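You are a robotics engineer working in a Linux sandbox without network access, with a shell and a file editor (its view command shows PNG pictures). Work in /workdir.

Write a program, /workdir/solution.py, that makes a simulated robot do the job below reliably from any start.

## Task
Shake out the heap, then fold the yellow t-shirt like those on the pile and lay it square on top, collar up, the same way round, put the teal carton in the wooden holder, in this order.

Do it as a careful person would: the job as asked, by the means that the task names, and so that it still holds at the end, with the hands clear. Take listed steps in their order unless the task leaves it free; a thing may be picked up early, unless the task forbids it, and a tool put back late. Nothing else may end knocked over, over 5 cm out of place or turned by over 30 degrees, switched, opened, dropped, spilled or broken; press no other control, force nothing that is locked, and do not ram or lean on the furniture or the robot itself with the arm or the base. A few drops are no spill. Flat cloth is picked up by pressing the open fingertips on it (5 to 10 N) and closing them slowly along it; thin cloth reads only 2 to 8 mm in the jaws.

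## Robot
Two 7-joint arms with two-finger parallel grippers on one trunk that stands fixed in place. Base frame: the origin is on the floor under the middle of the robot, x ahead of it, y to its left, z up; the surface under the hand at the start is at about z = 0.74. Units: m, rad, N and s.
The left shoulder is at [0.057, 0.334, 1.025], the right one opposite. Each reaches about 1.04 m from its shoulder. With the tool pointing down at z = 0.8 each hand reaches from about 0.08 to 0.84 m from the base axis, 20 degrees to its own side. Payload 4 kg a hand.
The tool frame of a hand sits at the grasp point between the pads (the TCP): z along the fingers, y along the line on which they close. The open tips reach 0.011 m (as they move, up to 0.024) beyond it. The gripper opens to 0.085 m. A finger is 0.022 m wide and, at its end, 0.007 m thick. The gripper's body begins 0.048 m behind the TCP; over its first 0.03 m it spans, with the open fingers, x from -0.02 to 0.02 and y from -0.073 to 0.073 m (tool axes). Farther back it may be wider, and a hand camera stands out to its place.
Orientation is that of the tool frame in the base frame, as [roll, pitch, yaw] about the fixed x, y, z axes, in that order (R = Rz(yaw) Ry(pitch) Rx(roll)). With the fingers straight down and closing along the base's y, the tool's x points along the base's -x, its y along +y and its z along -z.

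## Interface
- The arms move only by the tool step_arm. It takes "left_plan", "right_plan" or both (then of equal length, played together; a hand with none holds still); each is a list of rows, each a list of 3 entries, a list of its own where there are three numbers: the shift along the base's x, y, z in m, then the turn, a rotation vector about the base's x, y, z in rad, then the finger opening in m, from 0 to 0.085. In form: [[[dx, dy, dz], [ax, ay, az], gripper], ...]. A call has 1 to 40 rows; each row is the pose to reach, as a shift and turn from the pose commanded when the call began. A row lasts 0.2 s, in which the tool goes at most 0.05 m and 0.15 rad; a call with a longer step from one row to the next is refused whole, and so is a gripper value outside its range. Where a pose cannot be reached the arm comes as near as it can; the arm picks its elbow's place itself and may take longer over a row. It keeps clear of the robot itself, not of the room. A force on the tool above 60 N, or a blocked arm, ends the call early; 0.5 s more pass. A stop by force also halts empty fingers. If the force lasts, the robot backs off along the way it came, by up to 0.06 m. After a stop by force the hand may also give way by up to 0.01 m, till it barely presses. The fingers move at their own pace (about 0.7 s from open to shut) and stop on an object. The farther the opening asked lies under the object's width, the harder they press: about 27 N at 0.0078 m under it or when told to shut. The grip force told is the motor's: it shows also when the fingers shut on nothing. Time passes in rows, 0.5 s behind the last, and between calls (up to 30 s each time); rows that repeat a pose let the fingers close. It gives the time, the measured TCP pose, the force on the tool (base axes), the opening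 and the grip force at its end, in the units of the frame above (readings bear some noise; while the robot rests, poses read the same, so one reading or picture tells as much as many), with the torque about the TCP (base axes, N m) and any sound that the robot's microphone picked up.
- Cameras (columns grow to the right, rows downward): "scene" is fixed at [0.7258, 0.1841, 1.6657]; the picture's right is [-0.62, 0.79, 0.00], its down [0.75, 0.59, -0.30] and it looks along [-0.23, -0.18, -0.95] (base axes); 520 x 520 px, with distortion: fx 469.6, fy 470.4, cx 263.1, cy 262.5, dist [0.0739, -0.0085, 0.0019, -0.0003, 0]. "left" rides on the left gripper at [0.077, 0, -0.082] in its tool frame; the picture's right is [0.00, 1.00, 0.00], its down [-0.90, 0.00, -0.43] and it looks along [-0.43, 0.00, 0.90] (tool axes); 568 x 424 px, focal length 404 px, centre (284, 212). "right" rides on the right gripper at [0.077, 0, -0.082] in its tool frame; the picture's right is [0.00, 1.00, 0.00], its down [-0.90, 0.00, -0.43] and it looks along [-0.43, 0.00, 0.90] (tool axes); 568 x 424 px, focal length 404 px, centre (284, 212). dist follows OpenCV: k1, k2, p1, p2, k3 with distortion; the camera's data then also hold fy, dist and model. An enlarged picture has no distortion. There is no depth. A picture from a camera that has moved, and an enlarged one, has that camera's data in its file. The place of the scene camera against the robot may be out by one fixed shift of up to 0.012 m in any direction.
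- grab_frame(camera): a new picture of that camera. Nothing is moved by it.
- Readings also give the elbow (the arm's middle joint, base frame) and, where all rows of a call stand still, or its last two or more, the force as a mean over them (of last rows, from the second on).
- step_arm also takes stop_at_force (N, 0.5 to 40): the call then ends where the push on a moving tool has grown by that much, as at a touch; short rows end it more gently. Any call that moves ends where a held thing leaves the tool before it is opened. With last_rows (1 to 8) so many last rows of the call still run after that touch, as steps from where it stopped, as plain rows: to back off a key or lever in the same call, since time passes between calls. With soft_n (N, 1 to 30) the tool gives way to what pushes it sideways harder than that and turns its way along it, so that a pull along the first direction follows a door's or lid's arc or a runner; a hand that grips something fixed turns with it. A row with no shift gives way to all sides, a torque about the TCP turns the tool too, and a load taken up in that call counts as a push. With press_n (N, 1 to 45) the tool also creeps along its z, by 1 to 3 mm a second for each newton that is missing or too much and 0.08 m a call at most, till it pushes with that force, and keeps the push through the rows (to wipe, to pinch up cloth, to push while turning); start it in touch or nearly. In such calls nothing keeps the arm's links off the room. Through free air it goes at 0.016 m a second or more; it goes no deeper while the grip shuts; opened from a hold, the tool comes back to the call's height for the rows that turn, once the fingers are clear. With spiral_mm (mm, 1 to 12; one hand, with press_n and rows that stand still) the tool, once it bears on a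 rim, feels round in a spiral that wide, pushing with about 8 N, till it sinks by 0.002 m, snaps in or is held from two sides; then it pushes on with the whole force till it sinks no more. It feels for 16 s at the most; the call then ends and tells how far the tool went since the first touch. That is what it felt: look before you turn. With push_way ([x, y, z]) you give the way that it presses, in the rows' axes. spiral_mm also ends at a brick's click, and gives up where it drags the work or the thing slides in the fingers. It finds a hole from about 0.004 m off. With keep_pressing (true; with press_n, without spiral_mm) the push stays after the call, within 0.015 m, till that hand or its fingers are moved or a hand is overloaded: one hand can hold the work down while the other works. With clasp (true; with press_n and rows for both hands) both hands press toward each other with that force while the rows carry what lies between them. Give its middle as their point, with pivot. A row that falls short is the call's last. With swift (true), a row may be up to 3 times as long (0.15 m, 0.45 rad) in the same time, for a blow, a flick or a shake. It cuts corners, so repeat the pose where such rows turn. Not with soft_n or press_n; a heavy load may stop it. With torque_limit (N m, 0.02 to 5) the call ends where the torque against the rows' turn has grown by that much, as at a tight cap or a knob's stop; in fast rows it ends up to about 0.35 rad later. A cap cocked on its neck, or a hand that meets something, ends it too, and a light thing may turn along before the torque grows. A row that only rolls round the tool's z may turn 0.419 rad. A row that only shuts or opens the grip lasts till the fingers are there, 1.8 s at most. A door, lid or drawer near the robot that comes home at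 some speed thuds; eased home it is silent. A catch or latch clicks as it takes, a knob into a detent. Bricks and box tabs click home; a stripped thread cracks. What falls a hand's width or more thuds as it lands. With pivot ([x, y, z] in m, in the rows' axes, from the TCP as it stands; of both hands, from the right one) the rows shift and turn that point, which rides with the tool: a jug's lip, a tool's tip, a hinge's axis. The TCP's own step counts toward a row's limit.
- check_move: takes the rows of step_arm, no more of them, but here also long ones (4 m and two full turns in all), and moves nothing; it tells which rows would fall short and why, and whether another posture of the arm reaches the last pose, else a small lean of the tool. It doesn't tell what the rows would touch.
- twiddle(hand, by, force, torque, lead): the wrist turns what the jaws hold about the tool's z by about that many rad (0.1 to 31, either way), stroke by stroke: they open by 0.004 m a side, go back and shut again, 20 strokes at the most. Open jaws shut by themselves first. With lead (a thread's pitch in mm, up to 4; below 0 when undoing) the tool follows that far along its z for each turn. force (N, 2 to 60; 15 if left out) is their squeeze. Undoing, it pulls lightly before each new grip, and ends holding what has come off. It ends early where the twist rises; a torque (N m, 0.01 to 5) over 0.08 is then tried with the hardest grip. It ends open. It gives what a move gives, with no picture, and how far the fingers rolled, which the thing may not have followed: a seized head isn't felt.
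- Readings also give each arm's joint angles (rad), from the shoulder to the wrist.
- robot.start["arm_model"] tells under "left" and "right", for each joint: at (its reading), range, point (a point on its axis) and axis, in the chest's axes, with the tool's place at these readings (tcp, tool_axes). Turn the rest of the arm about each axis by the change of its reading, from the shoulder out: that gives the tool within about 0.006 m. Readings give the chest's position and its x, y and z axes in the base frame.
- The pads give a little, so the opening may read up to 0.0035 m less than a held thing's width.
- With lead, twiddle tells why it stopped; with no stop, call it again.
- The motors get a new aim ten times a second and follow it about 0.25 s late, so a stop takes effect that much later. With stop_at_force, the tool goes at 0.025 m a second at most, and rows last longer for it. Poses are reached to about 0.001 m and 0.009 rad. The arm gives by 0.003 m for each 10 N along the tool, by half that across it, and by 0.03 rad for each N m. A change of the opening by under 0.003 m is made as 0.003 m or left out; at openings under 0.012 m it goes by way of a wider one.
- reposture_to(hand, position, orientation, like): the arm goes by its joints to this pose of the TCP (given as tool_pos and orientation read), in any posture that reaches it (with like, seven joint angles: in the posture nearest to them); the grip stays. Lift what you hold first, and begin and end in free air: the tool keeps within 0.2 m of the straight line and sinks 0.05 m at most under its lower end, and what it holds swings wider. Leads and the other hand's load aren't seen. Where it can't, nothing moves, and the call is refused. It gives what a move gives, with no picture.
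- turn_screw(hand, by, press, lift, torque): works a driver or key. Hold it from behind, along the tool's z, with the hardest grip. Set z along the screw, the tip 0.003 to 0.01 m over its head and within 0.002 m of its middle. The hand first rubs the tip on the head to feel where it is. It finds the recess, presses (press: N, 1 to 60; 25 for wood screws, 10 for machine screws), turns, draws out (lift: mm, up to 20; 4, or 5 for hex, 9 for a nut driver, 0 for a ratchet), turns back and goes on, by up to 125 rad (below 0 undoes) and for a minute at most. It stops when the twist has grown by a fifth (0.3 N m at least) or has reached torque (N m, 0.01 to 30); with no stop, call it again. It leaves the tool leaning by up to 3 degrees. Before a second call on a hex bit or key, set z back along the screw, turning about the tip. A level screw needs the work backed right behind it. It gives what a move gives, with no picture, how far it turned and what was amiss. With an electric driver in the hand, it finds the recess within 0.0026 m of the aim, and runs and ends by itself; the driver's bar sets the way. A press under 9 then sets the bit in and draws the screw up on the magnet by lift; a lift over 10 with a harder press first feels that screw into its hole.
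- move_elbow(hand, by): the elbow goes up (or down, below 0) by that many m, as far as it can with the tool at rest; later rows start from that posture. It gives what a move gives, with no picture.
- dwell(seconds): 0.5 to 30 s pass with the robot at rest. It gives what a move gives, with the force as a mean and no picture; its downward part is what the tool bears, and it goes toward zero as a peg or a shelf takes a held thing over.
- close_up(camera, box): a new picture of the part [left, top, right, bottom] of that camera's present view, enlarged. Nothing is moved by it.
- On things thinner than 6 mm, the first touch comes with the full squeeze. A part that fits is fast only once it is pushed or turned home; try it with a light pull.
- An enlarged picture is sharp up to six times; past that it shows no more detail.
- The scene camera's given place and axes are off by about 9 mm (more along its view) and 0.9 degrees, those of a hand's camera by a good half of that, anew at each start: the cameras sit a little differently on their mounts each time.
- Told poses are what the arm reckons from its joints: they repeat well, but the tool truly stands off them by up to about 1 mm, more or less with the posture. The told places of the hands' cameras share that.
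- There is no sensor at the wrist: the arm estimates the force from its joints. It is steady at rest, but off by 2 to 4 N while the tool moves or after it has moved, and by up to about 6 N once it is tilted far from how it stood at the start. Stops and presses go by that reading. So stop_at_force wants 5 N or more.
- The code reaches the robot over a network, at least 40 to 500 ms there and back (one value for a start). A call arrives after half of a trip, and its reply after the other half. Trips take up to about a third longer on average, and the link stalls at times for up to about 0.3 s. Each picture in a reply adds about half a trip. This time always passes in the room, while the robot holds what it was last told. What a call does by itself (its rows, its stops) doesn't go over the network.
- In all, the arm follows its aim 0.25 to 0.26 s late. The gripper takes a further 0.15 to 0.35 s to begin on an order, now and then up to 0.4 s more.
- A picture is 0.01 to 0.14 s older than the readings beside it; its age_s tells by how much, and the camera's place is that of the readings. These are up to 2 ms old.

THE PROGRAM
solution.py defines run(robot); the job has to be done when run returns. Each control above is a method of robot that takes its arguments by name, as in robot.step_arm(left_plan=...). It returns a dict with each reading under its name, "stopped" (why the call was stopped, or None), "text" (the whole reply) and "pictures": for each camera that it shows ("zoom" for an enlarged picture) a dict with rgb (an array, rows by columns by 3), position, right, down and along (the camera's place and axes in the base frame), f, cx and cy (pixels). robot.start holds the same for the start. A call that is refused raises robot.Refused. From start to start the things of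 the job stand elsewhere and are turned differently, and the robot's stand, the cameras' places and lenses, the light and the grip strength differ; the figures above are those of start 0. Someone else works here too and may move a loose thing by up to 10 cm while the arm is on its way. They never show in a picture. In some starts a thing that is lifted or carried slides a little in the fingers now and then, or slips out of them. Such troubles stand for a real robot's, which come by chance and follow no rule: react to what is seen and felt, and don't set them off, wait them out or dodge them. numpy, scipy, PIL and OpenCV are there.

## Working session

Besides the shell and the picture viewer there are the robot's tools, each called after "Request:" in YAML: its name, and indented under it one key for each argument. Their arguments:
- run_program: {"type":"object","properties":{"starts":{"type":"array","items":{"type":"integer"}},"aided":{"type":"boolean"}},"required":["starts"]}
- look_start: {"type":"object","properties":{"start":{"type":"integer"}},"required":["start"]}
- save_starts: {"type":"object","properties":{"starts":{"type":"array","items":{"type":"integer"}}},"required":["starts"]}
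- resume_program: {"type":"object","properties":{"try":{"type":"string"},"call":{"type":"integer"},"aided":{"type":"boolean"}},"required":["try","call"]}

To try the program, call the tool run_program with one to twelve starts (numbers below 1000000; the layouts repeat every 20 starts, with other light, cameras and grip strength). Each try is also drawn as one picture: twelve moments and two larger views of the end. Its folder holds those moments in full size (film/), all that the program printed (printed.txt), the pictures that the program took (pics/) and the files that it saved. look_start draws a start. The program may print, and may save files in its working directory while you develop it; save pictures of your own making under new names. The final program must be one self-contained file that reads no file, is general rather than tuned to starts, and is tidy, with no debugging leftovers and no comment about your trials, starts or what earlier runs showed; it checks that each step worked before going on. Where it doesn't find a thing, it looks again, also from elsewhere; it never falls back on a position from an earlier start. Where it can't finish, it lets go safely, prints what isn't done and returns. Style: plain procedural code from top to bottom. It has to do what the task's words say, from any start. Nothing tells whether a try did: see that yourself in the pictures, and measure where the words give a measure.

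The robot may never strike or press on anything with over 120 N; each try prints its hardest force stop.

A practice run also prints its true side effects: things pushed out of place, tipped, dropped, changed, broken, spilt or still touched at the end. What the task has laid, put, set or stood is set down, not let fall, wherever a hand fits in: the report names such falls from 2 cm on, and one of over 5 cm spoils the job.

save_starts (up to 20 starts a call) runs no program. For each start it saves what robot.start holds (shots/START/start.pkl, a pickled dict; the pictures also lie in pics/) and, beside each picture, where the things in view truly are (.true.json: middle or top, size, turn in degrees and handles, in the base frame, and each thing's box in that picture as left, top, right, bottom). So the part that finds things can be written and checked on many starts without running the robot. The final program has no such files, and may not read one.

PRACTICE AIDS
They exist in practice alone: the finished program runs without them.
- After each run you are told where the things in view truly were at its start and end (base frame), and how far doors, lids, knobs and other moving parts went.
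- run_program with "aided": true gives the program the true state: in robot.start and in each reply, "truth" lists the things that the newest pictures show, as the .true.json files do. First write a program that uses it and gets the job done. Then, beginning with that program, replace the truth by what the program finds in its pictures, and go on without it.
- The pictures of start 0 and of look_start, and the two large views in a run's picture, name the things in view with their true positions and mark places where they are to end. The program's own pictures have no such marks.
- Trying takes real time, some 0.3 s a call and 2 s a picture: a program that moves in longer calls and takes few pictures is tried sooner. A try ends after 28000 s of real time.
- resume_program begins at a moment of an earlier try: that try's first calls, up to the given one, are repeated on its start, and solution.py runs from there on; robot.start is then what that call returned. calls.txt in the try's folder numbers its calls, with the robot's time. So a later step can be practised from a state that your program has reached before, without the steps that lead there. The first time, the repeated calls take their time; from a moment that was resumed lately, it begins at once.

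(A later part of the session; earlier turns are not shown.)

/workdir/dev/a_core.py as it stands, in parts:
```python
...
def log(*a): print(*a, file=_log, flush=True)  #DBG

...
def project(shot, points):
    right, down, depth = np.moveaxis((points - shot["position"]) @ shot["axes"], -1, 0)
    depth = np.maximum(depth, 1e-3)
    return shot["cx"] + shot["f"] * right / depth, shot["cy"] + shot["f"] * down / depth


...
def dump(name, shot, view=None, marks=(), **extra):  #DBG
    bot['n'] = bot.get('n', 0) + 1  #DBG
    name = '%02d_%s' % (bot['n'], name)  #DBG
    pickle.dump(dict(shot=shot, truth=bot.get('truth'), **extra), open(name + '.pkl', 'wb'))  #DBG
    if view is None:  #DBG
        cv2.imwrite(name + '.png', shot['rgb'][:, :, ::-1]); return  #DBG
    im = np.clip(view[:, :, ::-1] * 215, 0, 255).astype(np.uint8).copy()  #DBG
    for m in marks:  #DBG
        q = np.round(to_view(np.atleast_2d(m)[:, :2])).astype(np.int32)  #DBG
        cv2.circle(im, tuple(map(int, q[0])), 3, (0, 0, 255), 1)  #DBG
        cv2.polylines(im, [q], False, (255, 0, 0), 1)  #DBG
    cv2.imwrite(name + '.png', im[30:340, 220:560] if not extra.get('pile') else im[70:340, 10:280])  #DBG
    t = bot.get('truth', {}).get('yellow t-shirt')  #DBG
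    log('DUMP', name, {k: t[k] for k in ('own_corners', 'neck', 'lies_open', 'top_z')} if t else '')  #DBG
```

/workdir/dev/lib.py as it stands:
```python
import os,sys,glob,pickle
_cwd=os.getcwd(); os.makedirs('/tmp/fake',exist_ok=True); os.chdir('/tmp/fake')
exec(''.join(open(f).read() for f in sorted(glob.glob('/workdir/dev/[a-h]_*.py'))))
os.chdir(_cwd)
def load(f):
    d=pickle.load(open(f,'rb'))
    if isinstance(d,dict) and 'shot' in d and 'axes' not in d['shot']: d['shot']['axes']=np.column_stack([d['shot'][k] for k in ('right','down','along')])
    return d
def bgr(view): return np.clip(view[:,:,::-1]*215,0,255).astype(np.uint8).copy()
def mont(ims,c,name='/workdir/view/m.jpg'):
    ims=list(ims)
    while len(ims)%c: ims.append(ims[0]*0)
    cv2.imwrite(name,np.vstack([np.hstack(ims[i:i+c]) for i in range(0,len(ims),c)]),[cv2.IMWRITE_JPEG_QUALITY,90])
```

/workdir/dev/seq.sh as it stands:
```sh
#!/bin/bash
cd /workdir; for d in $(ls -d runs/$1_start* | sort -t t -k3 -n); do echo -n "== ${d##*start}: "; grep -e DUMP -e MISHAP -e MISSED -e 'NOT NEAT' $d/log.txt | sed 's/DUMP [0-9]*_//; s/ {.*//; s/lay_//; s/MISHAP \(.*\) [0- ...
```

Request:
run_program:
  starts: [21,25,26,28,29,30,31,32,34,37,38,39]
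  aided: true

```text
start 21: the program ran to its end; ended at 361 s after 150 calls; force stops 0; side effects: none; picture: runs/042_start21/film.png
truly, at the start (base frame, m): yellow t-shirt middle [0.652, 0.07, 0.775], its own corners (two of the hem, then the upper outer ends) [[0.608, 0.077, 0.741], [0.658, 0.097, 0.742], [0.767, 0.08, 0.741], [0.612, 0.012, 0.741]], the middle of its top edge [0.681, 0.069, 0.796], 18% lying open; teal carton middle [0.565, 0.307, 0.763], turned -107.0 degrees; wooden holder top [0.7, 0.256, 0.753], turned -111.0 degrees; pile board middle [0.678, 0.395, 0.753], turned -111.0 degrees; folded yellow t-shirt middle [0.688, 0.434, 0.78], turned -110.0 degrees; folded yellow t-shirt middle [0.697, 0.437, 0.759], turned -112.0 degrees
truly, at the end (base frame, m): yellow t-shirt middle [0.682, 0.435, 0.805], its own corners (two of the hem, then the upper outer ends) [[0.75, 0.442, 0.805], [0.725, 0.346, 0.804], [0.699, 0.446, 0.795], [0.7, 0.408, 0.799]], the middle of its top edge [0.775, 0.39, 0.792], 28% lying open; teal carton middle [0.701, 0.258, 0.767], turned -111.0 degrees; wooden holder top [0.7, 0.256, 0.753], turned -111.0 degrees; folded yellow t-shirt middle [0.687, 0.434, 0.78], turned -110.0 degrees; pile board middle [0.678, 0.395, 0.753], turned -111.0 degrees; folded yellow t-shirt middle [0.697, 0.437, 0.759], turned -112.0 degrees

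start 25: the program ran to its end; ended at 385 s after 174 calls; force stops 0; side effects: none; picture: runs/042_start25/film.png
truly, at the start (base frame, m): yellow t-shirt middle [0.674, 0.067, 0.772], its own corners (two of the hem, then the upper outer ends) [[0.67, 0.146, 0.741], [0.679, 0.074, 0.741], [0.576, 0.018, 0.741], [0.751, 0.122, 0.741]], the middle of its top edge [0.652, -0.017, 0.745], 20% lying open; teal carton middle [0.578, 0.292, 0.763], turned -93.0 degrees; wooden holder top [0.722, 0.274, 0.753], turned -97.0 degrees; folded yellow t-shirt middle [0.668, 0.444, 0.78], turned -96.0 degrees; pile board middle [0.668, 0.404, 0.753], turned -97.0 degrees; folded yellow t-shirt middle [0.678, 0.442, 0.759], turned -98.0 degrees
truly, at the end (base frame, m): yellow t-shirt middle [0.659, 0.447, 0.805], its own corners (two of the hem, then the upper outer ends) [[0.728, 0.467, 0.808], [0.725, 0.395, 0.802], [0.659, 0.445, 0.802], [0.697, 0.423, 0.801]], the middle of its top edge [0.767, 0.44, 0.792], 27% lying open; teal carton middle [0.722, 0.272, 0.767], turned -98.0 degrees; wooden holder top [0.722, 0.274, 0.753], turned -97.0 degrees; folded yellow t-shirt middle [0.668, 0.444, 0.78], turned -96.0 degrees; pile board middle [0.668, 0.404, 0.753], turned -97.0 degrees; folded yellow t-shirt middle [0.678, 0.442, 0.759], turned -98.0 degrees

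start 26: the program ran to its end; ended at 571 s after 256 calls; force stops 0; side effects: none; picture: runs/042_start26/film.png
truly, at the start (base frame, m): yellow t-shirt middle [0.656, 0.073, 0.772], its own corners (two of the hem, then the upper outer ends) [[0.66, -0.006, 0.741], [0.651, 0.066, 0.741], [0.754, 0.122, 0.741], [0.579, 0.018, 0.741]], the middle of its top edge [0.678, 0.157, 0.745], 20% lying open; teal carton middle [0.546, 0.291, 0.763], turned -92.0 degrees; wooden holder top [0.69, 0.276, 0.753], turned -96.0 degrees; folded yellow t-shirt middle [0.632, 0.445, 0.78], turned -95.0 degrees; pile board middle [0.633, 0.404, 0.753], turned -96.0 degrees; folded yellow t-shirt middle [0.642, 0.444, 0.759], turned -97.0 degrees
truly, at the end (base frame, m): yellow t-shirt middle [0.624, 0.442, 0.805], its own corners (two of the hem, then the upper outer ends) [[0.691, 0.472, 0.802], [0.683, 0.402, 0.803], [0.664, 0.474, 0.807], [0.659, 0.416, 0.804]], the middle of its top edge [0.735, 0.434, 0.792], 27% lying open; teal carton middle [0.691, 0.277, 0.767], turned -97.0 degrees; wooden holder top [0.69, 0.276, 0.753], turned -96.0 degrees; folded yellow t-shirt middle [0.633, 0.445, 0.78], turned -95.0 degrees; pile board middle [0.633, 0.404, 0.753], turned -96.0 degrees; folded yellow t-shirt middle [0.642, 0.444, 0.759], turned -97.0 degrees

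start 28: the program ran to its end; ended at 482 s after 207 calls; force stops 0; side effects: none; picture: runs/042_start28/film.png
truly, at the start (base frame, m): yellow t-shirt middle [0.674, 0.067, 0.772], its own corners (two of the hem, then the upper outer ends) [[0.67, 0.146, 0.741], [0.679, 0.074, 0.741], [0.576, 0.018, 0.741], [0.751, 0.122, 0.741]], the middle of its top edge [0.652, -0.017, 0.745], 20% lying open; teal carton middle [0.571, 0.261, 0.763], turned -82.0 degrees; wooden holder top [0.715, 0.271, 0.753], turned -86.0 degrees; folded yellow t-shirt middle [0.629, 0.428, 0.78], turned -85.0 degrees; pile board middle [0.637, 0.388, 0.753], turned -86.0 degrees; folded yellow t-shirt middle [0.641, 0.435, 0.759], turned -87.0 degrees
truly, at the end (base frame, m): yellow t-shirt middle [0.615, 0.429, 0.804], its own corners (two of the hem, then the upper outer ends) [[0.667, 0.489, 0.799], [0.671, 0.379, 0.8], [0.635, 0.44, 0.795], [0.654, 0.402, 0.801]], the middle of its top edge [0.739, 0.444, 0.792], 30% lying open; teal carton middle [0.716, 0.271, 0.767], turned -87.0 degrees; wooden holder top [0.715, 0.271, 0.753], turned -86.0 degrees; folded yellow t-shirt middle [0.629, 0.428, 0.78], turned -85.0 degrees; folded yellow t-shirt middle [0.641, 0.435, 0.759], turned -87.0 degrees; pile board middle [0.637, 0.388, 0.753], turned -86.0 degrees

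start 29: the program ran to its end; ended at 523 s after 218 calls; force stops 0; side effects: none; picture: runs/042_start29/film.png
truly, at the start (base frame, m): yellow t-shirt middle [0.674, 0.067, 0.772], its own corners (two of the hem, then the upper outer ends) [[0.67, 0.146, 0.741], [0.679, 0.074, 0.741], [0.576, 0.018, 0.741], [0.751, 0.122, 0.741]], the middle of its top edge [0.652, -0.017, 0.745], 20% lying open; teal carton middle [0.552, 0.285, 0.763], turned -85.0 degrees; wooden holder top [0.697, 0.287, 0.753], turned -89.0 degrees; pile board middle [0.626, 0.408, 0.753], turned -89.0 degrees; folded yellow t-shirt middle [0.62, 0.449, 0.78], turned -88.0 degrees; folded yellow t-shirt middle [0.63, 0.453, 0.759], turned -91.0 degrees
truly, at the end (base frame, m): yellow t-shirt middle [0.62, 0.45, 0.807], its own corners (two of the hem, then the upper outer ends) [[0.689, 0.471, 0.798], [0.683, 0.422, 0.796], [0.639, 0.477, 0.809], [0.661, 0.42, 0.81]], the middle of its top edge [0.72, 0.454, 0.792], 24% lying open; teal carton middle [0.698, 0.288, 0.767], turned -90.0 degrees; wooden holder top [0.697, 0.287, 0.753], turned -89.0 degrees; folded yellow t-shirt middle [0.62, 0.449, 0.78], turned -88.0 degrees; folded yellow t-shirt middle [0.63, 0.453, 0.759], turned -91.0 degrees; pile board middle [0.626, 0.408, 0.753], turned -89.0 degrees

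start 30: the program ran to its end; ended at 606 s after 229 calls; force stops 0; side effects: none; picture: runs/042_start30/film.png
truly, at the start (base frame, m): yellow t-shirt middle [0.674, 0.067, 0.772], its own corners (two of the hem, then the upper outer ends) [[0.67, 0.146, 0.741], [0.679, 0.074, 0.741], [0.576, 0.018, 0.741], [0.751, 0.122, 0.741]], the middle of its top edge [0.652, -0.017, 0.745], 20% lying open; teal carton middle [0.542, 0.281, 0.763], turned -91.0 degrees; wooden holder top [0.687, 0.269, 0.753], turned -95.0 degrees; pile board middle [0.627, 0.396, 0.753], turned -95.0 degrees; folded yellow t-shirt middle [0.625, 0.437, 0.78], turned -93.0 degrees; folded yellow t-shirt middle [0.635, 0.437, 0.759], turned -96.0 degrees
truly, at the end (base frame, m): yellow t-shirt middle [0.615, 0.435, 0.806], its own corners (two of the hem, then the upper outer ends) [[0.676, 0.477, 0.8], [0.667, 0.394, 0.8], [0.632, 0.437, 0.8], [0.656, 0.382, 0.81]], the middle of its top edge [0.728, 0.438, 0.792], 27% lying open; teal carton middle [0.686, 0.27, 0.767], turned -95.0 degrees; wooden holder top [0.687, 0.269, 0.753], turned -95.0 degrees; folded yellow t-shirt middle [0.625, 0.437, 0.78], turned -93.0 degrees; pile board middle [0.627, 0.396, 0.753], turned -95.0 degrees

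start 31: the program ran to its end; ended at 403 s after 168 calls; force stops 0; side effects: none; picture: runs/042_start31/film.png
truly, at the start (base frame, m): yellow t-shirt middle [0.678, 0.071, 0.775], its own corners (two of the hem, then the upper outer ends) [[0.722, 0.063, 0.741], [0.672, 0.044, 0.742], [0.562, 0.061, 0.741], [0.718, 0.128, 0.741]], the middle of its top edge [0.649, 0.071, 0.796], 18% lying open; teal carton middle [0.54, 0.266, 0.763], turned -89.0 degrees; wooden holder top [0.685, 0.258, 0.753], turned -93.0 degrees; folded yellow t-shirt middle [0.619, 0.424, 0.78], turned -92.0 degrees; pile board middle [0.622, 0.384, 0.753], turned -93.0 degrees; folded yellow t-shirt middle [0.629, 0.426, 0.759], turned -95.0 degrees
truly, at the end (base frame, m): yellow t-shirt middle [0.61, 0.42, 0.807], its own corners (two of the hem, then the upper outer ends) [[0.652, 0.442, 0.804], [0.635, 0.398, 0.798], [0.676, 0.451, 0.792], [0.656, 0.389, 0.803]], the middle of its top edge [0.718, 0.419, 0.792], 26% lying open; teal carton middle [0.685, 0.259, 0.767], turned -94.0 degrees; wooden holder top [0.685, 0.258, 0.753], turned -93.0 degrees; folded yellow t-shirt middle [0.619, 0.424, 0.78], turned -92.0 degrees; folded yellow t-shirt middle [0.629, 0.425, 0.759], turned -95.0 degrees; pile board middle [0.622, 0.384, 0.753], turned -93.0 degrees

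start 32: the program ran to its end; ended at 343 s after 137 calls; force stops 0; side effects: none; picture: runs/042_start32/film.png
truly, at the start (base frame, m): yellow t-shirt middle [0.674, 0.067, 0.772], its own corners (two of the hem, then the upper outer ends) [[0.67, 0.146, 0.741], [0.679, 0.074, 0.741], [0.576, 0.018, 0.741], [0.751, 0.122, 0.741]], the middle of its top edge [0.652, -0.017, 0.745], 20% lying open; teal carton middle [0.544, 0.261, 0.763], turned -90.0 degrees; wooden holder top [0.689, 0.251, 0.753], turned -94.0 degrees; folded yellow t-shirt middle [0.625, 0.418, 0.78], turned -93.0 degrees; pile board middle [0.627, 0.378, 0.753], turned -94.0 degrees; folded yellow t-shirt middle [0.635, 0.419, 0.759], turned -95.0 degrees
truly, at the end (base frame, m): yellow t-shirt middle [0.616, 0.418, 0.806], its own corners (two of the hem, then the upper outer ends) [[0.699, 0.463, 0.8], [0.669, 0.383, 0.796], [0.619, 0.415, 0.795], [0.641, 0.38, 0.818]], the middle of its top edge [0.737, 0.416, 0.792], 28% lying open; teal carton middle [0.688, 0.252, 0.767], turned -93.0 degrees; wooden holder top [0.689, 0.251, 0.753], turned -94.0 degrees; folded yellow t-shirt middle [0.625, 0.418, 0.78], turned -93.0 degrees; folded yellow t-shirt middle [0.635, 0.419, 0.759], turned -95.0 degrees; pile board middle [0.627, 0.378, 0.753], turned -94.0 degrees

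start 34: the program ran to its end; ended at 468 s after 201 calls; force stops 0; side effects: none; picture: runs/042_start34/film.png
truly, at the start (base frame, m): yellow t-shirt middle [0.656, 0.073, 0.772], its own corners (two of the hem, then the upper outer ends) [[0.66, -0.006, 0.741], [0.651, 0.066, 0.741], [0.754, 0.122, 0.741], [0.579, 0.018, 0.741]], the middle of its top edge [0.678, 0.157, 0.745], 20% lying open; teal carton middle [0.572, 0.281, 0.763], turned -98.0 degrees; wooden holder top [0.714, 0.249, 0.753], turned -102.0 degrees; pile board middle [0.672, 0.384, 0.753], turned -102.0 degrees; folded yellow t-shirt middle [0.675, 0.424, 0.78], turned -101.0 degrees; folded yellow t-shirt middle [0.685, 0.422, 0.759], turned -104.0 degrees
truly, at the end (base frame, m): yellow t-shirt middle [0.67, 0.426, 0.807], its own corners (two of the hem, then the upper outer ends) [[0.732, 0.449, 0.798], [0.704, 0.376, 0.807], [0.696, 0.428, 0.795], [0.695, 0.389, 0.807]], the middle of its top edge [0.763, 0.408, 0.792], 27% lying open; teal carton middle [0.715, 0.25, 0.767], turned -102.0 degrees; wooden holder top [0.714, 0.249, 0.753], turned -102.0 degrees; folded yellow t-shirt middle [0.675, 0.424, 0.78], turned -101.0 degrees; pile board middle [0.672, 0.384, 0.753], turned -102.0 degrees; folded yellow t-shirt middle [0.685, 0.422, 0.759], turned -104.0 degrees

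start 37: the program ran to its end; ended at 421 s after 168 calls; force stops 0; side effects: none; picture: runs/042_start37/film.png
truly, at the start (base frame, m): yellow t-shirt middle [0.656, 0.073, 0.772], its own corners (two of the hem, then the upper outer ends) [[0.66, -0.006, 0.741], [0.651, 0.066, 0.741], [0.754, 0.122, 0.741], [0.579, 0.018, 0.741]], the middle of its top edge [0.678, 0.157, 0.745], 20% lying open; teal carton middle [0.522, 0.261, 0.763], turned -87.0 degrees; wooden holder top [0.666, 0.258, 0.753], turned -91.0 degrees; folded yellow t-shirt middle [0.595, 0.422, 0.78], turned -90.0 degrees; pile board middle [0.599, 0.381, 0.753], turned -91.0 degrees; folded yellow t-shirt middle [0.605, 0.425, 0.759], turned -93.0 degrees
truly, at the end (base frame, m): yellow t-shirt middle [0.581, 0.421, 0.806], its own corners (two of the hem, then the upper outer ends) [[0.648, 0.453, 0.799], [0.642, 0.422, 0.797], [0.621, 0.461, 0.801], [0.598, 0.394, 0.815]], the middle of its top edge [0.7, 0.428, 0.792], 27% lying open; teal carton middle [0.667, 0.258, 0.767], turned -92.0 degrees; wooden holder top [0.666, 0.258, 0.753], turned -91.0 degrees; folded yellow t-shirt middle [0.595, 0.422, 0.78], turned -90.0 degrees; folded yellow t-shirt middle [0.605, 0.425, 0.759], turned -93.0 degrees; pile board middle [0.599, 0.381, 0.753], turned -91.0 degrees

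start 38: the program ran to its end; ended at 571 s after 234 calls; force stops 0; side effects: none; picture: runs/042_start38/film.png
truly, at the start (base frame, m): yellow t-shirt middle [0.652, 0.07, 0.775], its own corners (two of the hem, then the upper outer ends) [[0.608, 0.077, 0.741], [0.658, 0.097, 0.742], [0.767, 0.08, 0.741], [0.612, 0.012, 0.741]], the middle of its top edge [0.681, 0.069, 0.796], 18% lying open; teal carton middle [0.561, 0.277, 0.763], turned -89.0 degrees; wooden holder top [0.706, 0.27, 0.753], turned -93.0 degrees; folded yellow t-shirt middle [0.638, 0.436, 0.78], turned -91.0 degrees; pile board middle [0.641, 0.396, 0.753], turned -93.0 degrees; folded yellow t-shirt middle [0.648, 0.438, 0.759], turned -94.0 degrees
truly, at the end (base frame, m): yellow t-shirt middle [0.628, 0.437, 0.805], its own corners (two of the hem, then the upper outer ends) [[0.698, 0.494, 0.8], [0.667, 0.409, 0.802], [0.635, 0.419, 0.807], [0.631, 0.43, 0.82]], the middle of its top edge [0.739, 0.444, 0.795], 28% lying open; teal carton middle [0.707, 0.271, 0.767], turned -93.0 degrees; wooden holder top [0.706, 0.27, 0.753], turned -93.0 degrees; folded yellow t-shirt middle [0.638, 0.436, 0.78], turned -91.0 degrees; pile board middle [0.641, 0.396, 0.753], turned -93.0 degrees

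start 39: the program ran to its end; ended at 380 s after 167 calls; force stops 0; side effects: none; picture: runs/042_start39/film.png
truly, at the start (base frame, m): yellow t-shirt middle [0.678, 0.071, 0.775], its own corners (two of the hem, then the upper outer ends) [[0.722, 0.063, 0.741], [0.672, 0.044, 0.742], [0.562, 0.061, 0.741], [0.718, 0.128, 0.741]], the middle of its top edge [0.649, 0.071, 0.796], 18% lying open; teal carton middle [0.574, 0.305, 0.763], turned -101.0 degrees; wooden holder top [0.714, 0.268, 0.753], turned -105.0 degrees; pile board middle [0.678, 0.404, 0.753], turned -105.0 degrees; folded yellow t-shirt middle [0.684, 0.444, 0.78], turned -104.0 degrees; folded yellow t-shirt middle [0.694, 0.444, 0.759], turned -106.0 degrees
truly, at the end (base frame, m): yellow t-shirt middle [0.68, 0.447, 0.807], its own corners (two of the hem, then the upper outer ends) [[0.736, 0.446, 0.806], [0.71, 0.413, 0.801], [0.745, 0.463, 0.804], [0.721, 0.413, 0.803]], the middle of its top edge [0.76, 0.44, 0.792], 25% lying open; teal carton middle [0.715, 0.268, 0.767], turned -105.0 degrees; wooden holder top [0.714, 0.268, 0.753], turned -105.0 degrees; folded yellow t-shirt middle [0.684, 0.444, 0.78], turned -104.0 degrees; pile board middle [0.678, 0.404, 0.753], turned -105.0 degrees; folded yellow t-shirt middle [0.694, 0.444, 0.759], turned -106.0 degrees
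```

```bash
cd /workdir; cp solution.py dev/old/sol_042.py; bash dev/seq.sh 042; cat runs/042_*/printed.txt | head; cat dev/done.py; python3 dev/done.py 042; grep -h -e '^COLLAR' -e SWUNG runs/042_*/log.txt | sed 's/COLLAR.*\[/[/; s/\([0-9]\.[0-9][0-9][0-9][0-9]\)[0-9]*/\1/g' | tr '\n' ' '
```

```text
== 21: pile corn corn hem hem flat flip pull side side pile folded done look look look 
== 25: pile corn corn corn side hem flat flip pull hem side side pile folded done look look look 
== 26: pile corn corn corn hem flat flip pull side side pile folded [the fold is not neat] corn corn shou hem flat flip pull side side pile folded done look look look 
== 28: pile corn corn corn side hem hem flat flip pull hem [the shirt got out of shape] shou flat side side pile folded done look look look 
== 29: pile corn corn corn hem [an arm was held up] corn corn hem hem flat flip pull hem side side pile folded done look look look 
== 30: pile corn shou corn corn hem side hem corn hem hem shou flat side side pile folded done look look look 
== 31: pile corn corn corn hem flat flip pull hem side side MISSED pile folded done look look look 
== 32: pile corn corn side hem flat side side pile folded done look look look 
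== 34: pile corn corn corn side hem flat flip pull hem flip pull hem side side pile folded done look look look 
== 37: pile corn corn coll side hem flat flip pull side side pile folded done look look look 
== 38: pile corn corn corn side hem [an arm was held up] corn coll side hem flat flip pull hem side side pile folded done look look look 
== 39: pile corn corn corn hem flat flip pull hem side side MISSED pile folded done look look look 
exec(open('/workdir/dev/lib.py').read())
# true-scale views of the finished piles in the frame of the true top shirt
ims=[]
for d in sorted(glob.glob(f'/workdir/runs/{sys.argv[1]}_start*'),key=lambda s:int(s.split('start')[1])):
    fs=sorted(glob.glob(d+'/*done.pkl'))
    if not fs: continue
    t=load((sorted(glob.glob(d+'/*pile.pkl')) or sorted(glob.glob('/workdir/runs/031_start'+d.split('start')[1]+'/*pile.pkl')))[0])['truth']['folded yellow t-shirt']
    D=load(fs[-1]); fr=np.array([*t['centre'][:2],np.radians(t['yaw']+90)])
    a,b=np.mgrid[0.16:-0.16:-0.0008,0.16:-0.16:-0.0008]
    P=from_frame(fr,np.dstack([a,b])); u,v=project(D['shot'],np.dstack([P,np.full(a.shape,0.805)]))
    im=cv2.remap(D['shot']['rgb'],u.astype(np.float32),v.astype(np.float32),cv2.INTER_CUBIC)[:,:,::-1].copy()
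    px=lambda q:tuple(np.round((0.16-np.array(q)[::-1])/0.0008).astype(int).tolist())
    for g,c in ((0,(255,0,0)),(0.015,(0,0,255)),(-0.025,(0,160,0))):
        cv2.rectangle(im,px([0.1145+g,0.0945+g]),px([-0.1145-g,-0.0945-g]),c,1)
    s=D['truth'].get('yellow t-shirt')
    if s:
        C=into_frame(fr,np.array(s['corners'])[:,:2])
        for q in C: cv2.circle(im,px(q),3,(0,0,255),-1)
        cv2.circle(im,px(into_frame(fr,s['neck'][:2])),3,(255,0,255),-1)
        print(d.split('start')[1],'pile err',np.round(into_frame(fr,D['frame'][0][:2]),3),round(D['frame'][0][2]-fr[2],2),np.round(D['frame'][1:],3),'x',np.round(np.sort(C[:,0]),3),'y',np.round(np.sort(C[:,1]),3),'neck',np.round(into_frame(fr,s['neck'][:2]),3),s['top_z'])
    cv2.putText(im,d.split('start')[1],(3,15),0,0.6,(0,0,255),2); ims.append(im)
mont(ims,min(4,len(ims)))
21 pile err [-0.002  0.003] 0.02 [0.221 0.182 0.045] x [-0.097 -0.095  0.093  0.101] y [-0.103 -0.102  0.093  0.096] neck [ 0.097 -0.012] 0.832
25 pile err [-0.002  0.   ] -0.0 [0.219 0.181 0.046] x [-0.109 -0.107  0.089  0.104] y [-0.086 -0.078  0.091  0.104] neck [0.099 0.006] 0.831
26 pile err [-0.001  0.   ] 0.03 [0.22  0.183 0.044] x [-0.11  -0.104  0.099  0.105] y [-0.098 -0.093  0.081  0.085] neck [ 0.104 -0.002] 0.831
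28 pile err [-0.002  0.001] 0.0 [0.22  0.183 0.045] x [-0.113 -0.108  0.102  0.111] y [-0.099 -0.084  0.093  0.098] neck [0.111 0.006] 0.829
29 pile err [-0.002  0.003] -0.01 [0.218 0.182 0.046] x [-0.092 -0.089  0.098  0.107] y [-0.086 -0.081  0.086  0.089] neck [0.1   0.002] 0.835
30 pile err [-0.001  0.001] 0.01 [0.221 0.182 0.048] x [-0.106 -0.098  0.102  0.102] y [-0.094 -0.087  0.081  0.082] neck [0.103 0.006] 0.833
31 pile err [-0.002  0.001] 0.01 [0.219 0.182 0.044] x [-0.114 -0.106  0.086  0.104] y [-0.098 -0.088  0.078  0.089] neck [ 0.099 -0.002] 0.831
32 pile err [-0.002  0.001] 0.02 [0.22  0.182 0.046] x [-0.102 -0.101  0.098  0.109] y [-0.088 -0.086  0.09   0.092] neck [0.112 0.004] 0.832
34 pile err [0.    0.001] 0.01 [0.223 0.184 0.04 ] x [-0.099 -0.095  0.102  0.106] y [-0.091 -0.091  0.091  0.095] neck [0.089 0.001] 0.832
37 pile err [ 0. -0.] -0.0 [0.218 0.18  0.047] x [-0.113 -0.112  0.095  0.105] y [-0.089 -0.086  0.081  0.091] neck [0.105 0.006] 0.83
38 pile err [-0.001  0.001] -0.0 [0.22  0.182 0.045] x [-0.109 -0.101  0.094  0.106] y [-0.095 -0.086  0.092  0.098] neck [0.101 0.01 ] 0.829
39 pile err [0.    0.002] -0.0 [0.221 0.183 0.042] x [-0.112 -0.097  0.086  0.11 ] y [-0.079 -0.072  0.083  0.092] neck [0.075 0.015] 0.833
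[0.0036, 0.0031] SWUNG -0.0273 [0.0065, 0.0029] SWUNG 0.0099 [0.0058, 0.0065] SWUNG 0.0389 [0.0025, 0.0032] SWUNG -0.0015 [0.0032, 0.004] SWUNG -0.0288 [0.0024, 0.0044] SWUNG -0.0104 [0.003, 0.0046] SWUNG 0.0050 [0.0035, 0.0049] SWUNG -0.0144 [0.0029, 0.0029] SWUNG -0.0060 [0.0032, 0.0032] SWUNG -0.0104 [0.0047, 0.004] SWUNG -0.0470 [0.0032, 0.0032] SWUNG 0.0301 [0.0052, 0.0043] SWUNG -0.0132 
```

View /workdir/view/m.jpg

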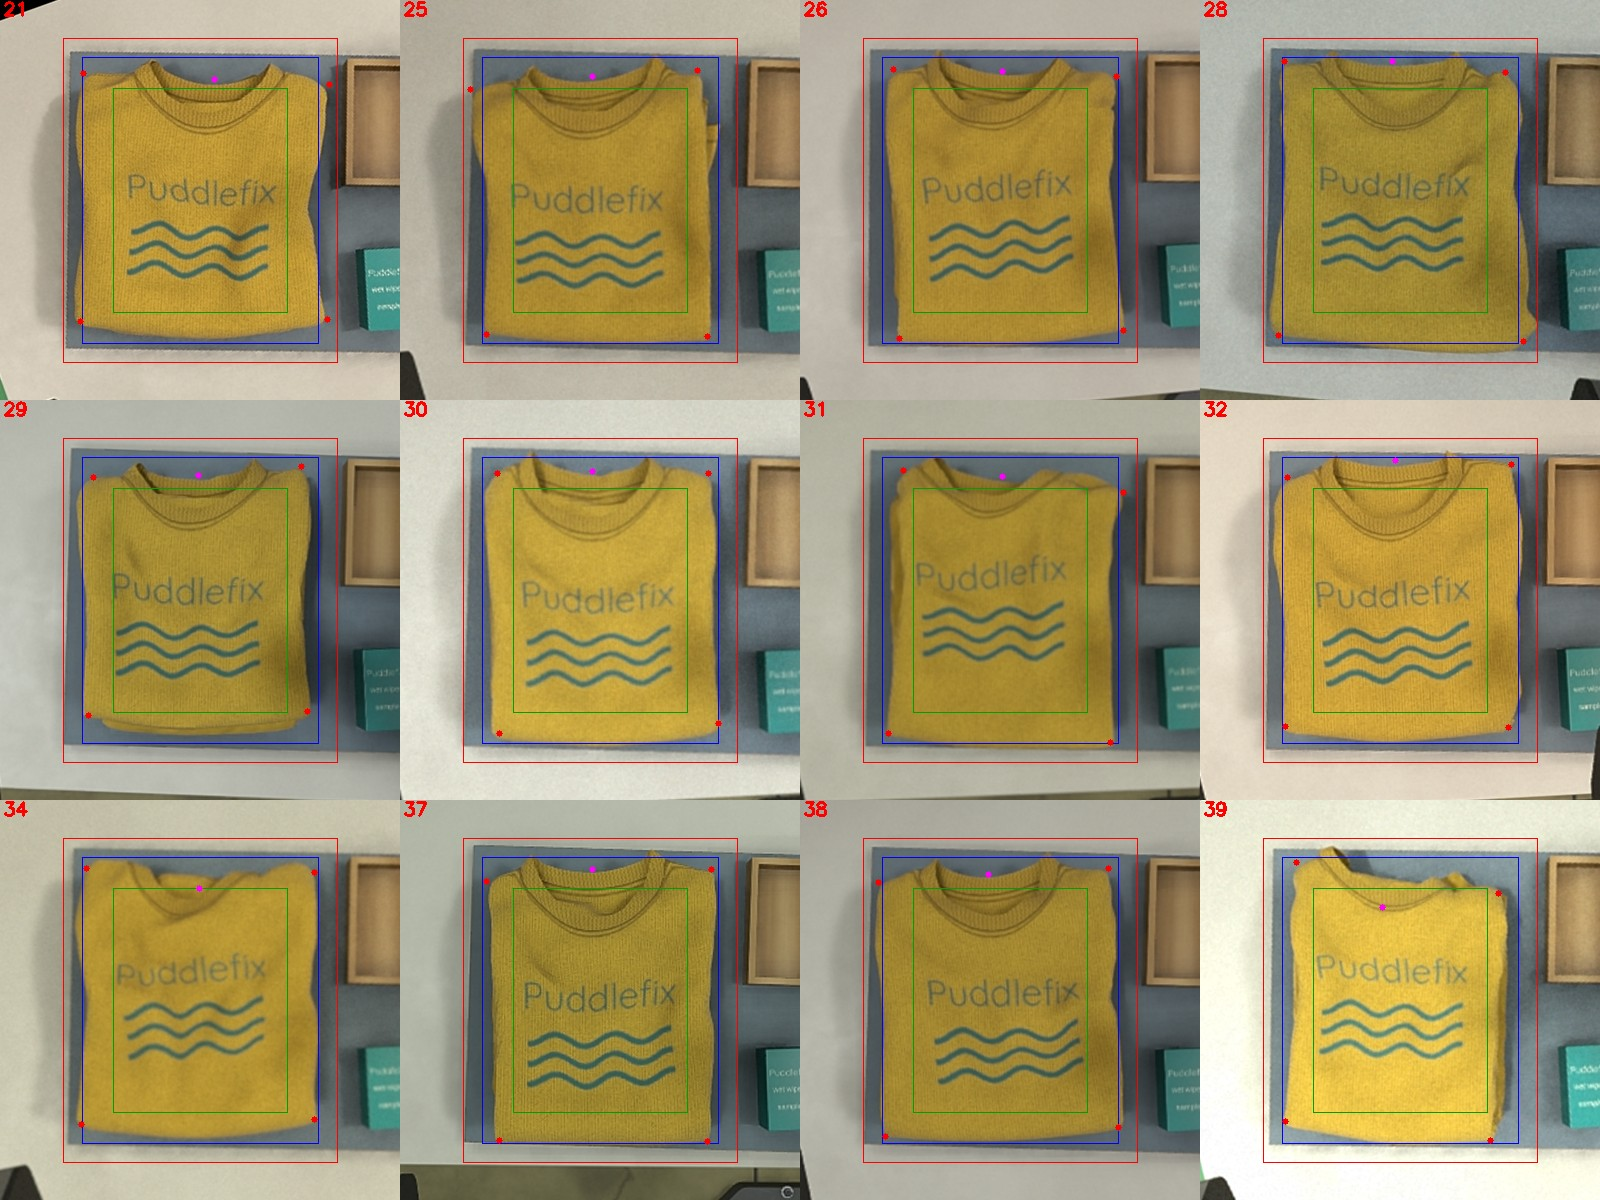

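```bash
cd /workdir; grep -e '^FOLDED' -e '^DONE' runs/042_*/log.txt | sed 's/runs.042_start//; s/.log.txt//; s/({.*//; s/\([0-9]\.[0-9][0-9][0-9]\)[0-9]*/\1/g' | awk '{printf "%s%s", $0, /DONE/?"\n":" | "}'; python3 - <<'E'
exec(open('/workdir/dev/lib.py').read())
ims=[]
for s in (31,34,39,29):
    fs=sorted(glob.glob('/workdir/runs/042_start%d/[0-9]*.pkl'%s))
    k=max(i for i,f in enumerate(fs) if 'folded' in f)
    kf=max(i for i,f in enumerate(fs) if 'flat' in f)
    for f in (fs[kf],fs[k-4],fs[k-2],fs[k]):
        D=load(f); nk=np.array(D['truth']['yellow t-shirt']['neck'][:2]); 
        c=nk+([-0.06,0] if 'folded' in f else [0.06,0])
        a,b=np.mgrid[0.1:-0.1:-0.0007,0.16:-0.16:-0.0007]
        u,v=project(D['shot'],np.dstack([a+c[0],b+c[1],np.full(a.shape,0.745)]))
        im=cv2.remap(D['shot']['rgb'],u.astype(np.float32),v.astype(np.float32),cv2.INTER_CUBIC)[:,:,::-1].copy()
        cv2.putText(im,'%d %s'%(s,os.path.basename(f)),(3,15),0,0.5,(0,0,255),1); ims.append(im)
mont(ims,4)
E
```

```text
21:FOLDED [ 0.776 -0.089 -0.141] 0.225 0.196 0.922 -0.015  | 21:DONE beyond 0.014 print -0.038 -0.001 height 0.032 
25:FOLDED [ 0.764 -0.053 -0.062 ] 0.229 0.187 0.924 -0.003  | 25:DONE beyond 0.011 print -0.045 0.008 height 0.033 
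26:FOLDED [ 0.765 -0.081  0.        ] 0.231 0.167 0.935 0.004  | 26:FOLDED [ 0.786 -0.05        0.        ] 0.24 0.179 0.927 -0.005  | 26:DONE beyond 0.010 print -0.038 0.001 height 0.031 
28:FOLDED [ 0.756 -0.103  0.        ] 0.246 0.201 0.893 0.008  | 28:DONE beyond 0.017 print -0.031 0.005 height 0.034 
29:FOLDED [ 0.781 -0.086  0.041] 0.228 0.176 0.931 2.799e-17  | 29:DONE beyond 0.004 print -0.037 0.007 height 0.034 
30:FOLDED [ 0.753 -0.082 -0.124] 0.233 0.186 0.895 0.004  | 30:DONE beyond 0.008 print -0.045 0.001 height 0.033 
31:FOLDED [ 0.797 -0.108  0.111] 0.252 0.175 0.924 0.008  | 31:DONE beyond 0.008 print -0.024 0.004 height 0.035 
32:FOLDED [ 0.790 -0.104  0.044] 0.229 0.189 0.937 -0.009  | 32:DONE beyond 0.009 print -0.040 0.002 height 0.038 
34:FOLDED [ 0.812 -0.082  0.097] 0.237 0.191 0.919 -0.003  | 34:DONE beyond 0.007 print -0.023 0.004 height 0.041 
37:FOLDED [ 0.761 -0.087  0.083] 0.237 0.181 0.907 0.006  | 37:DONE beyond 0.010 print -0.045 -0.000 height 0.038 
38:FOLDED [ 0.782 -0.026  0.090] 0.236 0.188 0.926 0.008  | 38:DONE beyond 0.008 print -0.042 -0.007 height 0.036 
39:FOLDED [ 0.816 -0.077  0.085] 0.251 0.174 0.909 0.014  | 39:DONE beyond 0.013 print -0.023 0.005 height 0.036 
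```

View /workdir/view/m.jpg

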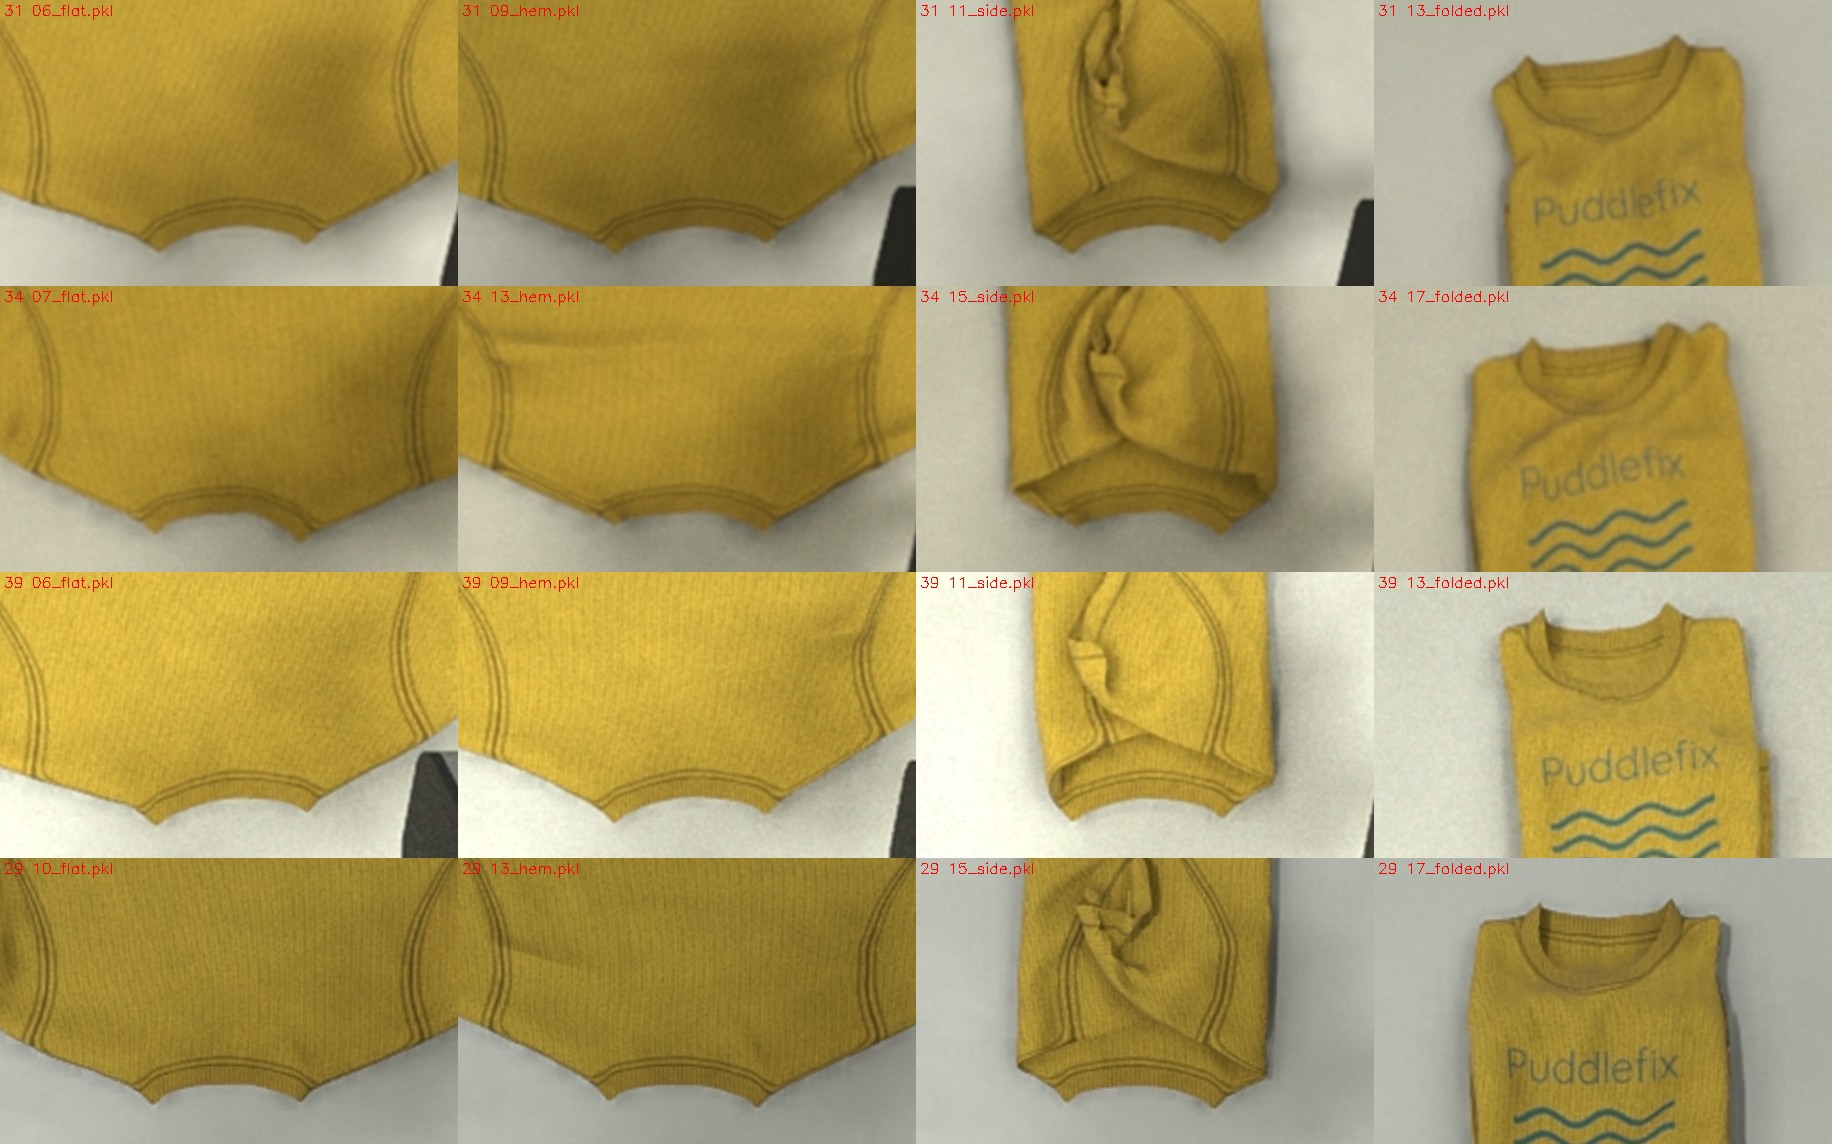

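```bash
cd /workdir; python3 - <<'E'
exec(open('/workdir/dev/lib.py').read())
import re
for d in sorted(glob.glob('/workdir/runs/042_start*')):
    L=open(d+'/log.txt').read().split('\n')
    f=[l for l in L if l.startswith('FOLDED')][-1]; h=[l for l in L if l.startswith('HOLDS')][-1]; dn=[l for l in L if l.startswith('DONE')][-1]
    T=eval(f[f.index('({'):]); T2=eval(dn[dn.index('({'):]); ln=float(f.split(']')[1].split()[0])
    n=[float(x) for x in re.findall(r'-?\d\.\d+',h)]
    o=T[0]['own_corners']; o2=T2[0]['own_corners']
    print(d[-2:],'L %.3f'%ln,'hem',o[0][0],o[1][0],'cuffs',o[2][0],o[3][0],'neck',T[0]['neck'][0],'holds %.3f %.3f'%(n[0],n[2]),'jaws',n[-2:],'top',T[1],'| after: hem',o2[0][0],o2[1][0],'neck',T2[0]['neck'][0],'fold',sorted(c[0] for c in T2[0]['corners'])[:2],'was',sorted(c[0] for c in T[0]['corners'])[:2])
print(load(sorted(glob.glob('/workdir/runs/042_start39/*done.pkl'))[0])['truth']['yellow t-shirt'])
E
grep -n grab_frame runs/042_start39/calls.txt | tail -12 | cut -d: -f2 | tr '\n' ';'; grep -e ^CAL -e ^PILE runs/042_start39/log.txt | cut -c1-150; cat dev/e28.py | head -30
```

```text
21 L 0.225 hem 0.048 0.064 cuffs 0.0 0.013 neck 0.107 holds 0.036 0.033 jaws [0.0079, 0.0067] top 0.777 | after: hem 0.058 0.066 neck 0.098 fold [-0.095, -0.093] was [-0.11, -0.107]
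25 L 0.230 hem 0.053 0.056 cuffs -0.013 0.026 neck 0.113 holds 0.036 0.036 jaws [0.006, 0.0065] top 0.777 | after: hem 0.059 0.064 neck 0.101 fold [-0.107, -0.105] was [-0.114, -0.113]
26 L 0.240 hem 0.051 0.047 cuffs 0.024 0.022 neck 0.116 holds 0.036 0.039 jaws [0.0068, 0.0072] top 0.772 | after: hem 0.058 0.054 neck 0.104 fold [-0.107, -0.106] was [-0.118, -0.117]
28 L 0.246 hem 0.038 0.037 cuffs 0.003 0.021 neck 0.118 holds 0.042 0.041 jaws [0.0072, 0.0052] top 0.777 | after: hem 0.045 0.039 neck 0.113 fold [-0.111, -0.106] was [-0.115, -0.112]
29 L 0.229 hem 0.049 0.051 cuffs 0.006 0.028 neck 0.114 holds 0.034 0.037 jaws [0.0068, 0.0064] top 0.778 | after: hem 0.071 0.064 neck 0.102 fold [-0.092, -0.086] was [-0.11, -0.104]
30 L 0.234 hem 0.045 0.033 cuffs -0.001 0.03 neck 0.115 holds 0.038 0.040 jaws [0.0065, 0.008] top 0.78 | after: hem 0.051 0.045 neck 0.104 fold [-0.104, -0.098] was [-0.114, -0.107]
31 L 0.252 hem 0.023 0.016 cuffs 0.051 0.035 neck 0.126 holds 0.039 0.043 jaws [0.0053, 0.0066] top 0.777 | after: hem 0.034 0.018 neck 0.101 fold [-0.114, -0.103] was [-0.122, -0.122]
32 L 0.230 hem 0.066 0.041 cuffs -0.009 0.014 neck 0.112 holds 0.036 0.037 jaws [0.0059, 0.0059] top 0.777 | after: hem 0.075 0.047 neck 0.114 fold [-0.102, -0.097] was [-0.113, -0.107]
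34 L 0.238 hem 0.041 0.035 cuffs 0.018 0.017 neck 0.118 holds 0.039 0.037 jaws [0.0065, 0.0061] top 0.779 | after: hem 0.051 0.037 neck 0.089 fold [-0.098, -0.097] was [-0.113, -0.112]
37 L 0.238 hem 0.045 0.039 cuffs 0.019 0.004 neck 0.111 holds 0.041 0.040 jaws [0.0067, 0.0047] top 0.779 | after: hem 0.053 0.047 neck 0.105 fold [-0.113, -0.112] was [-0.122, -0.116]
38 L 0.236 hem 0.057 0.033 cuffs -0.004 -0.008 neck 0.109 holds 0.039 0.039 jaws [0.0048, 0.006] top 0.777 | after: hem 0.06 0.03 neck 0.102 fold [-0.108, -0.1] was [-0.117, -0.116]
39 L 0.251 hem 0.034 0.024 cuffs 0.045 0.033 neck 0.121 holds 0.047 0.037 jaws [0.0055, 0.0072] top 0.778 | after: hem 0.05 0.032 neck 0.074 fold [-0.112, -0.097] was [-0.123, -0.115]
{'name': 'yellow t-shirt', 'centre': [0.68, 0.447, 0.807], 'corners': [[0.558, 0.401, 0.811], [0.748, 0.347, 0.806], [0.811, 0.498, 0.783], [0.612, 0.557, 0.815]], 'top_z': 0.833, 'own_corners': [[0.736, 0.446, 0.806], [0.71, 0.413, 0.801], [0.745, 0.463, 0.804], [0.721, 0.413, 0.803]], 'lies_open': 0.25, 'neck': [0.76, 0.44, 0.792]}
123 301.7 s grab_frame;125 303.5 s grab_frame;130 313.9 s grab_frame;132 315.6 s grab_frame;134 318.6 s grab_frame;147 354.1 s grab_frame;149 355.7 s grab_frame;151 357.5 s grab_frame;152 357.7 s grab_frame;154 360.8 s grab_frame;164 377.4 s grab_frame;165 377.6 s grab_frame;CAL [ 4.3  3.4 -2.9 -3.6  4.8  7.2] 929 616
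PILE (array([ 0.68447059,  0.44588235, -0.24497926]), np.float64(0.2211925211072751), np.float64(0.18335696679615582)) 0.041999999999999975 {'name': '
PILE (array([ 0.68470597,  0.44582355, -0.24497913]), np.float64(0.22070745355958782), np.float64(0.18335695917441386)) 0.041999999999999975 {'name': 

def snap(name):
    r = bot['robot'].grab_frame(camera='scene')
    bot['truth'] = {t['name']: t for t in r['truth']}
    log(name, truly(bot['pile'][0]))
    bot['n'] = bot.get('n', 0) + 1
    cv2.imwrite('%02d_%s.png' % (bot['n'], name), np.vstack([bot['robot'].grab_frame(camera=h)['pictures'][h]['rgb'][:, :, ::-1] for h in HANDS]))


def carry_to_pile(mask, frame, length):
    pile, _, _, top = bot["pile"]
    scoop(mask, frame, length / 2 - 0.095)
    holds = {hand: into_frame(frame, held(hand)[:2]) for hand in HANDS}
    attitudes = {hand: turn(-frame[2] * UP) @ bot["goal"][hand][1] for hand in HANDS}
    log('HOLDS', holds, length, [jaws(h) for h in HANDS])  #DBG

    def stations(frame, path):
        return {hand: [holding(at(from_frame(frame, holds[hand] - [back, 0]), height),
                               turn(frame[2] * UP) @ turn([0, -pitch, 0]) @ attitudes[hand])
                       for back, height, pitch in path] for hand in HANDS}

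    carry(stations(frame, [(0.02, 0.07, 0.3), (0.07, 0.15, 0.6), (0.12, top + 0.205, 0.6)]), pace=0.025)
    carry(stations(pile, [(0.17, top + 0.205, 0.6)]), pace=0.03, rest=2)
    carry(stations(pile, [(0.17, top + 0.155, 0.6), (0.125, top + 0.125, 0.6), (0.055, top + 0.085, 0.6),
                          (0.014, top + 0.055, 0.55), (0.002, top + 0.02, 0.15)]), pace=0.015)
    snap('laid')
    shift(HANDS, 0.014 * UP, 0.062, rest=2)
    snap('open')
    move({hand: (point - 0.04 * axes[:, 2], None, None) for hand, (point, axes, _) in bot["goal"].items()}, pace=0.015)
    snap('out')
```

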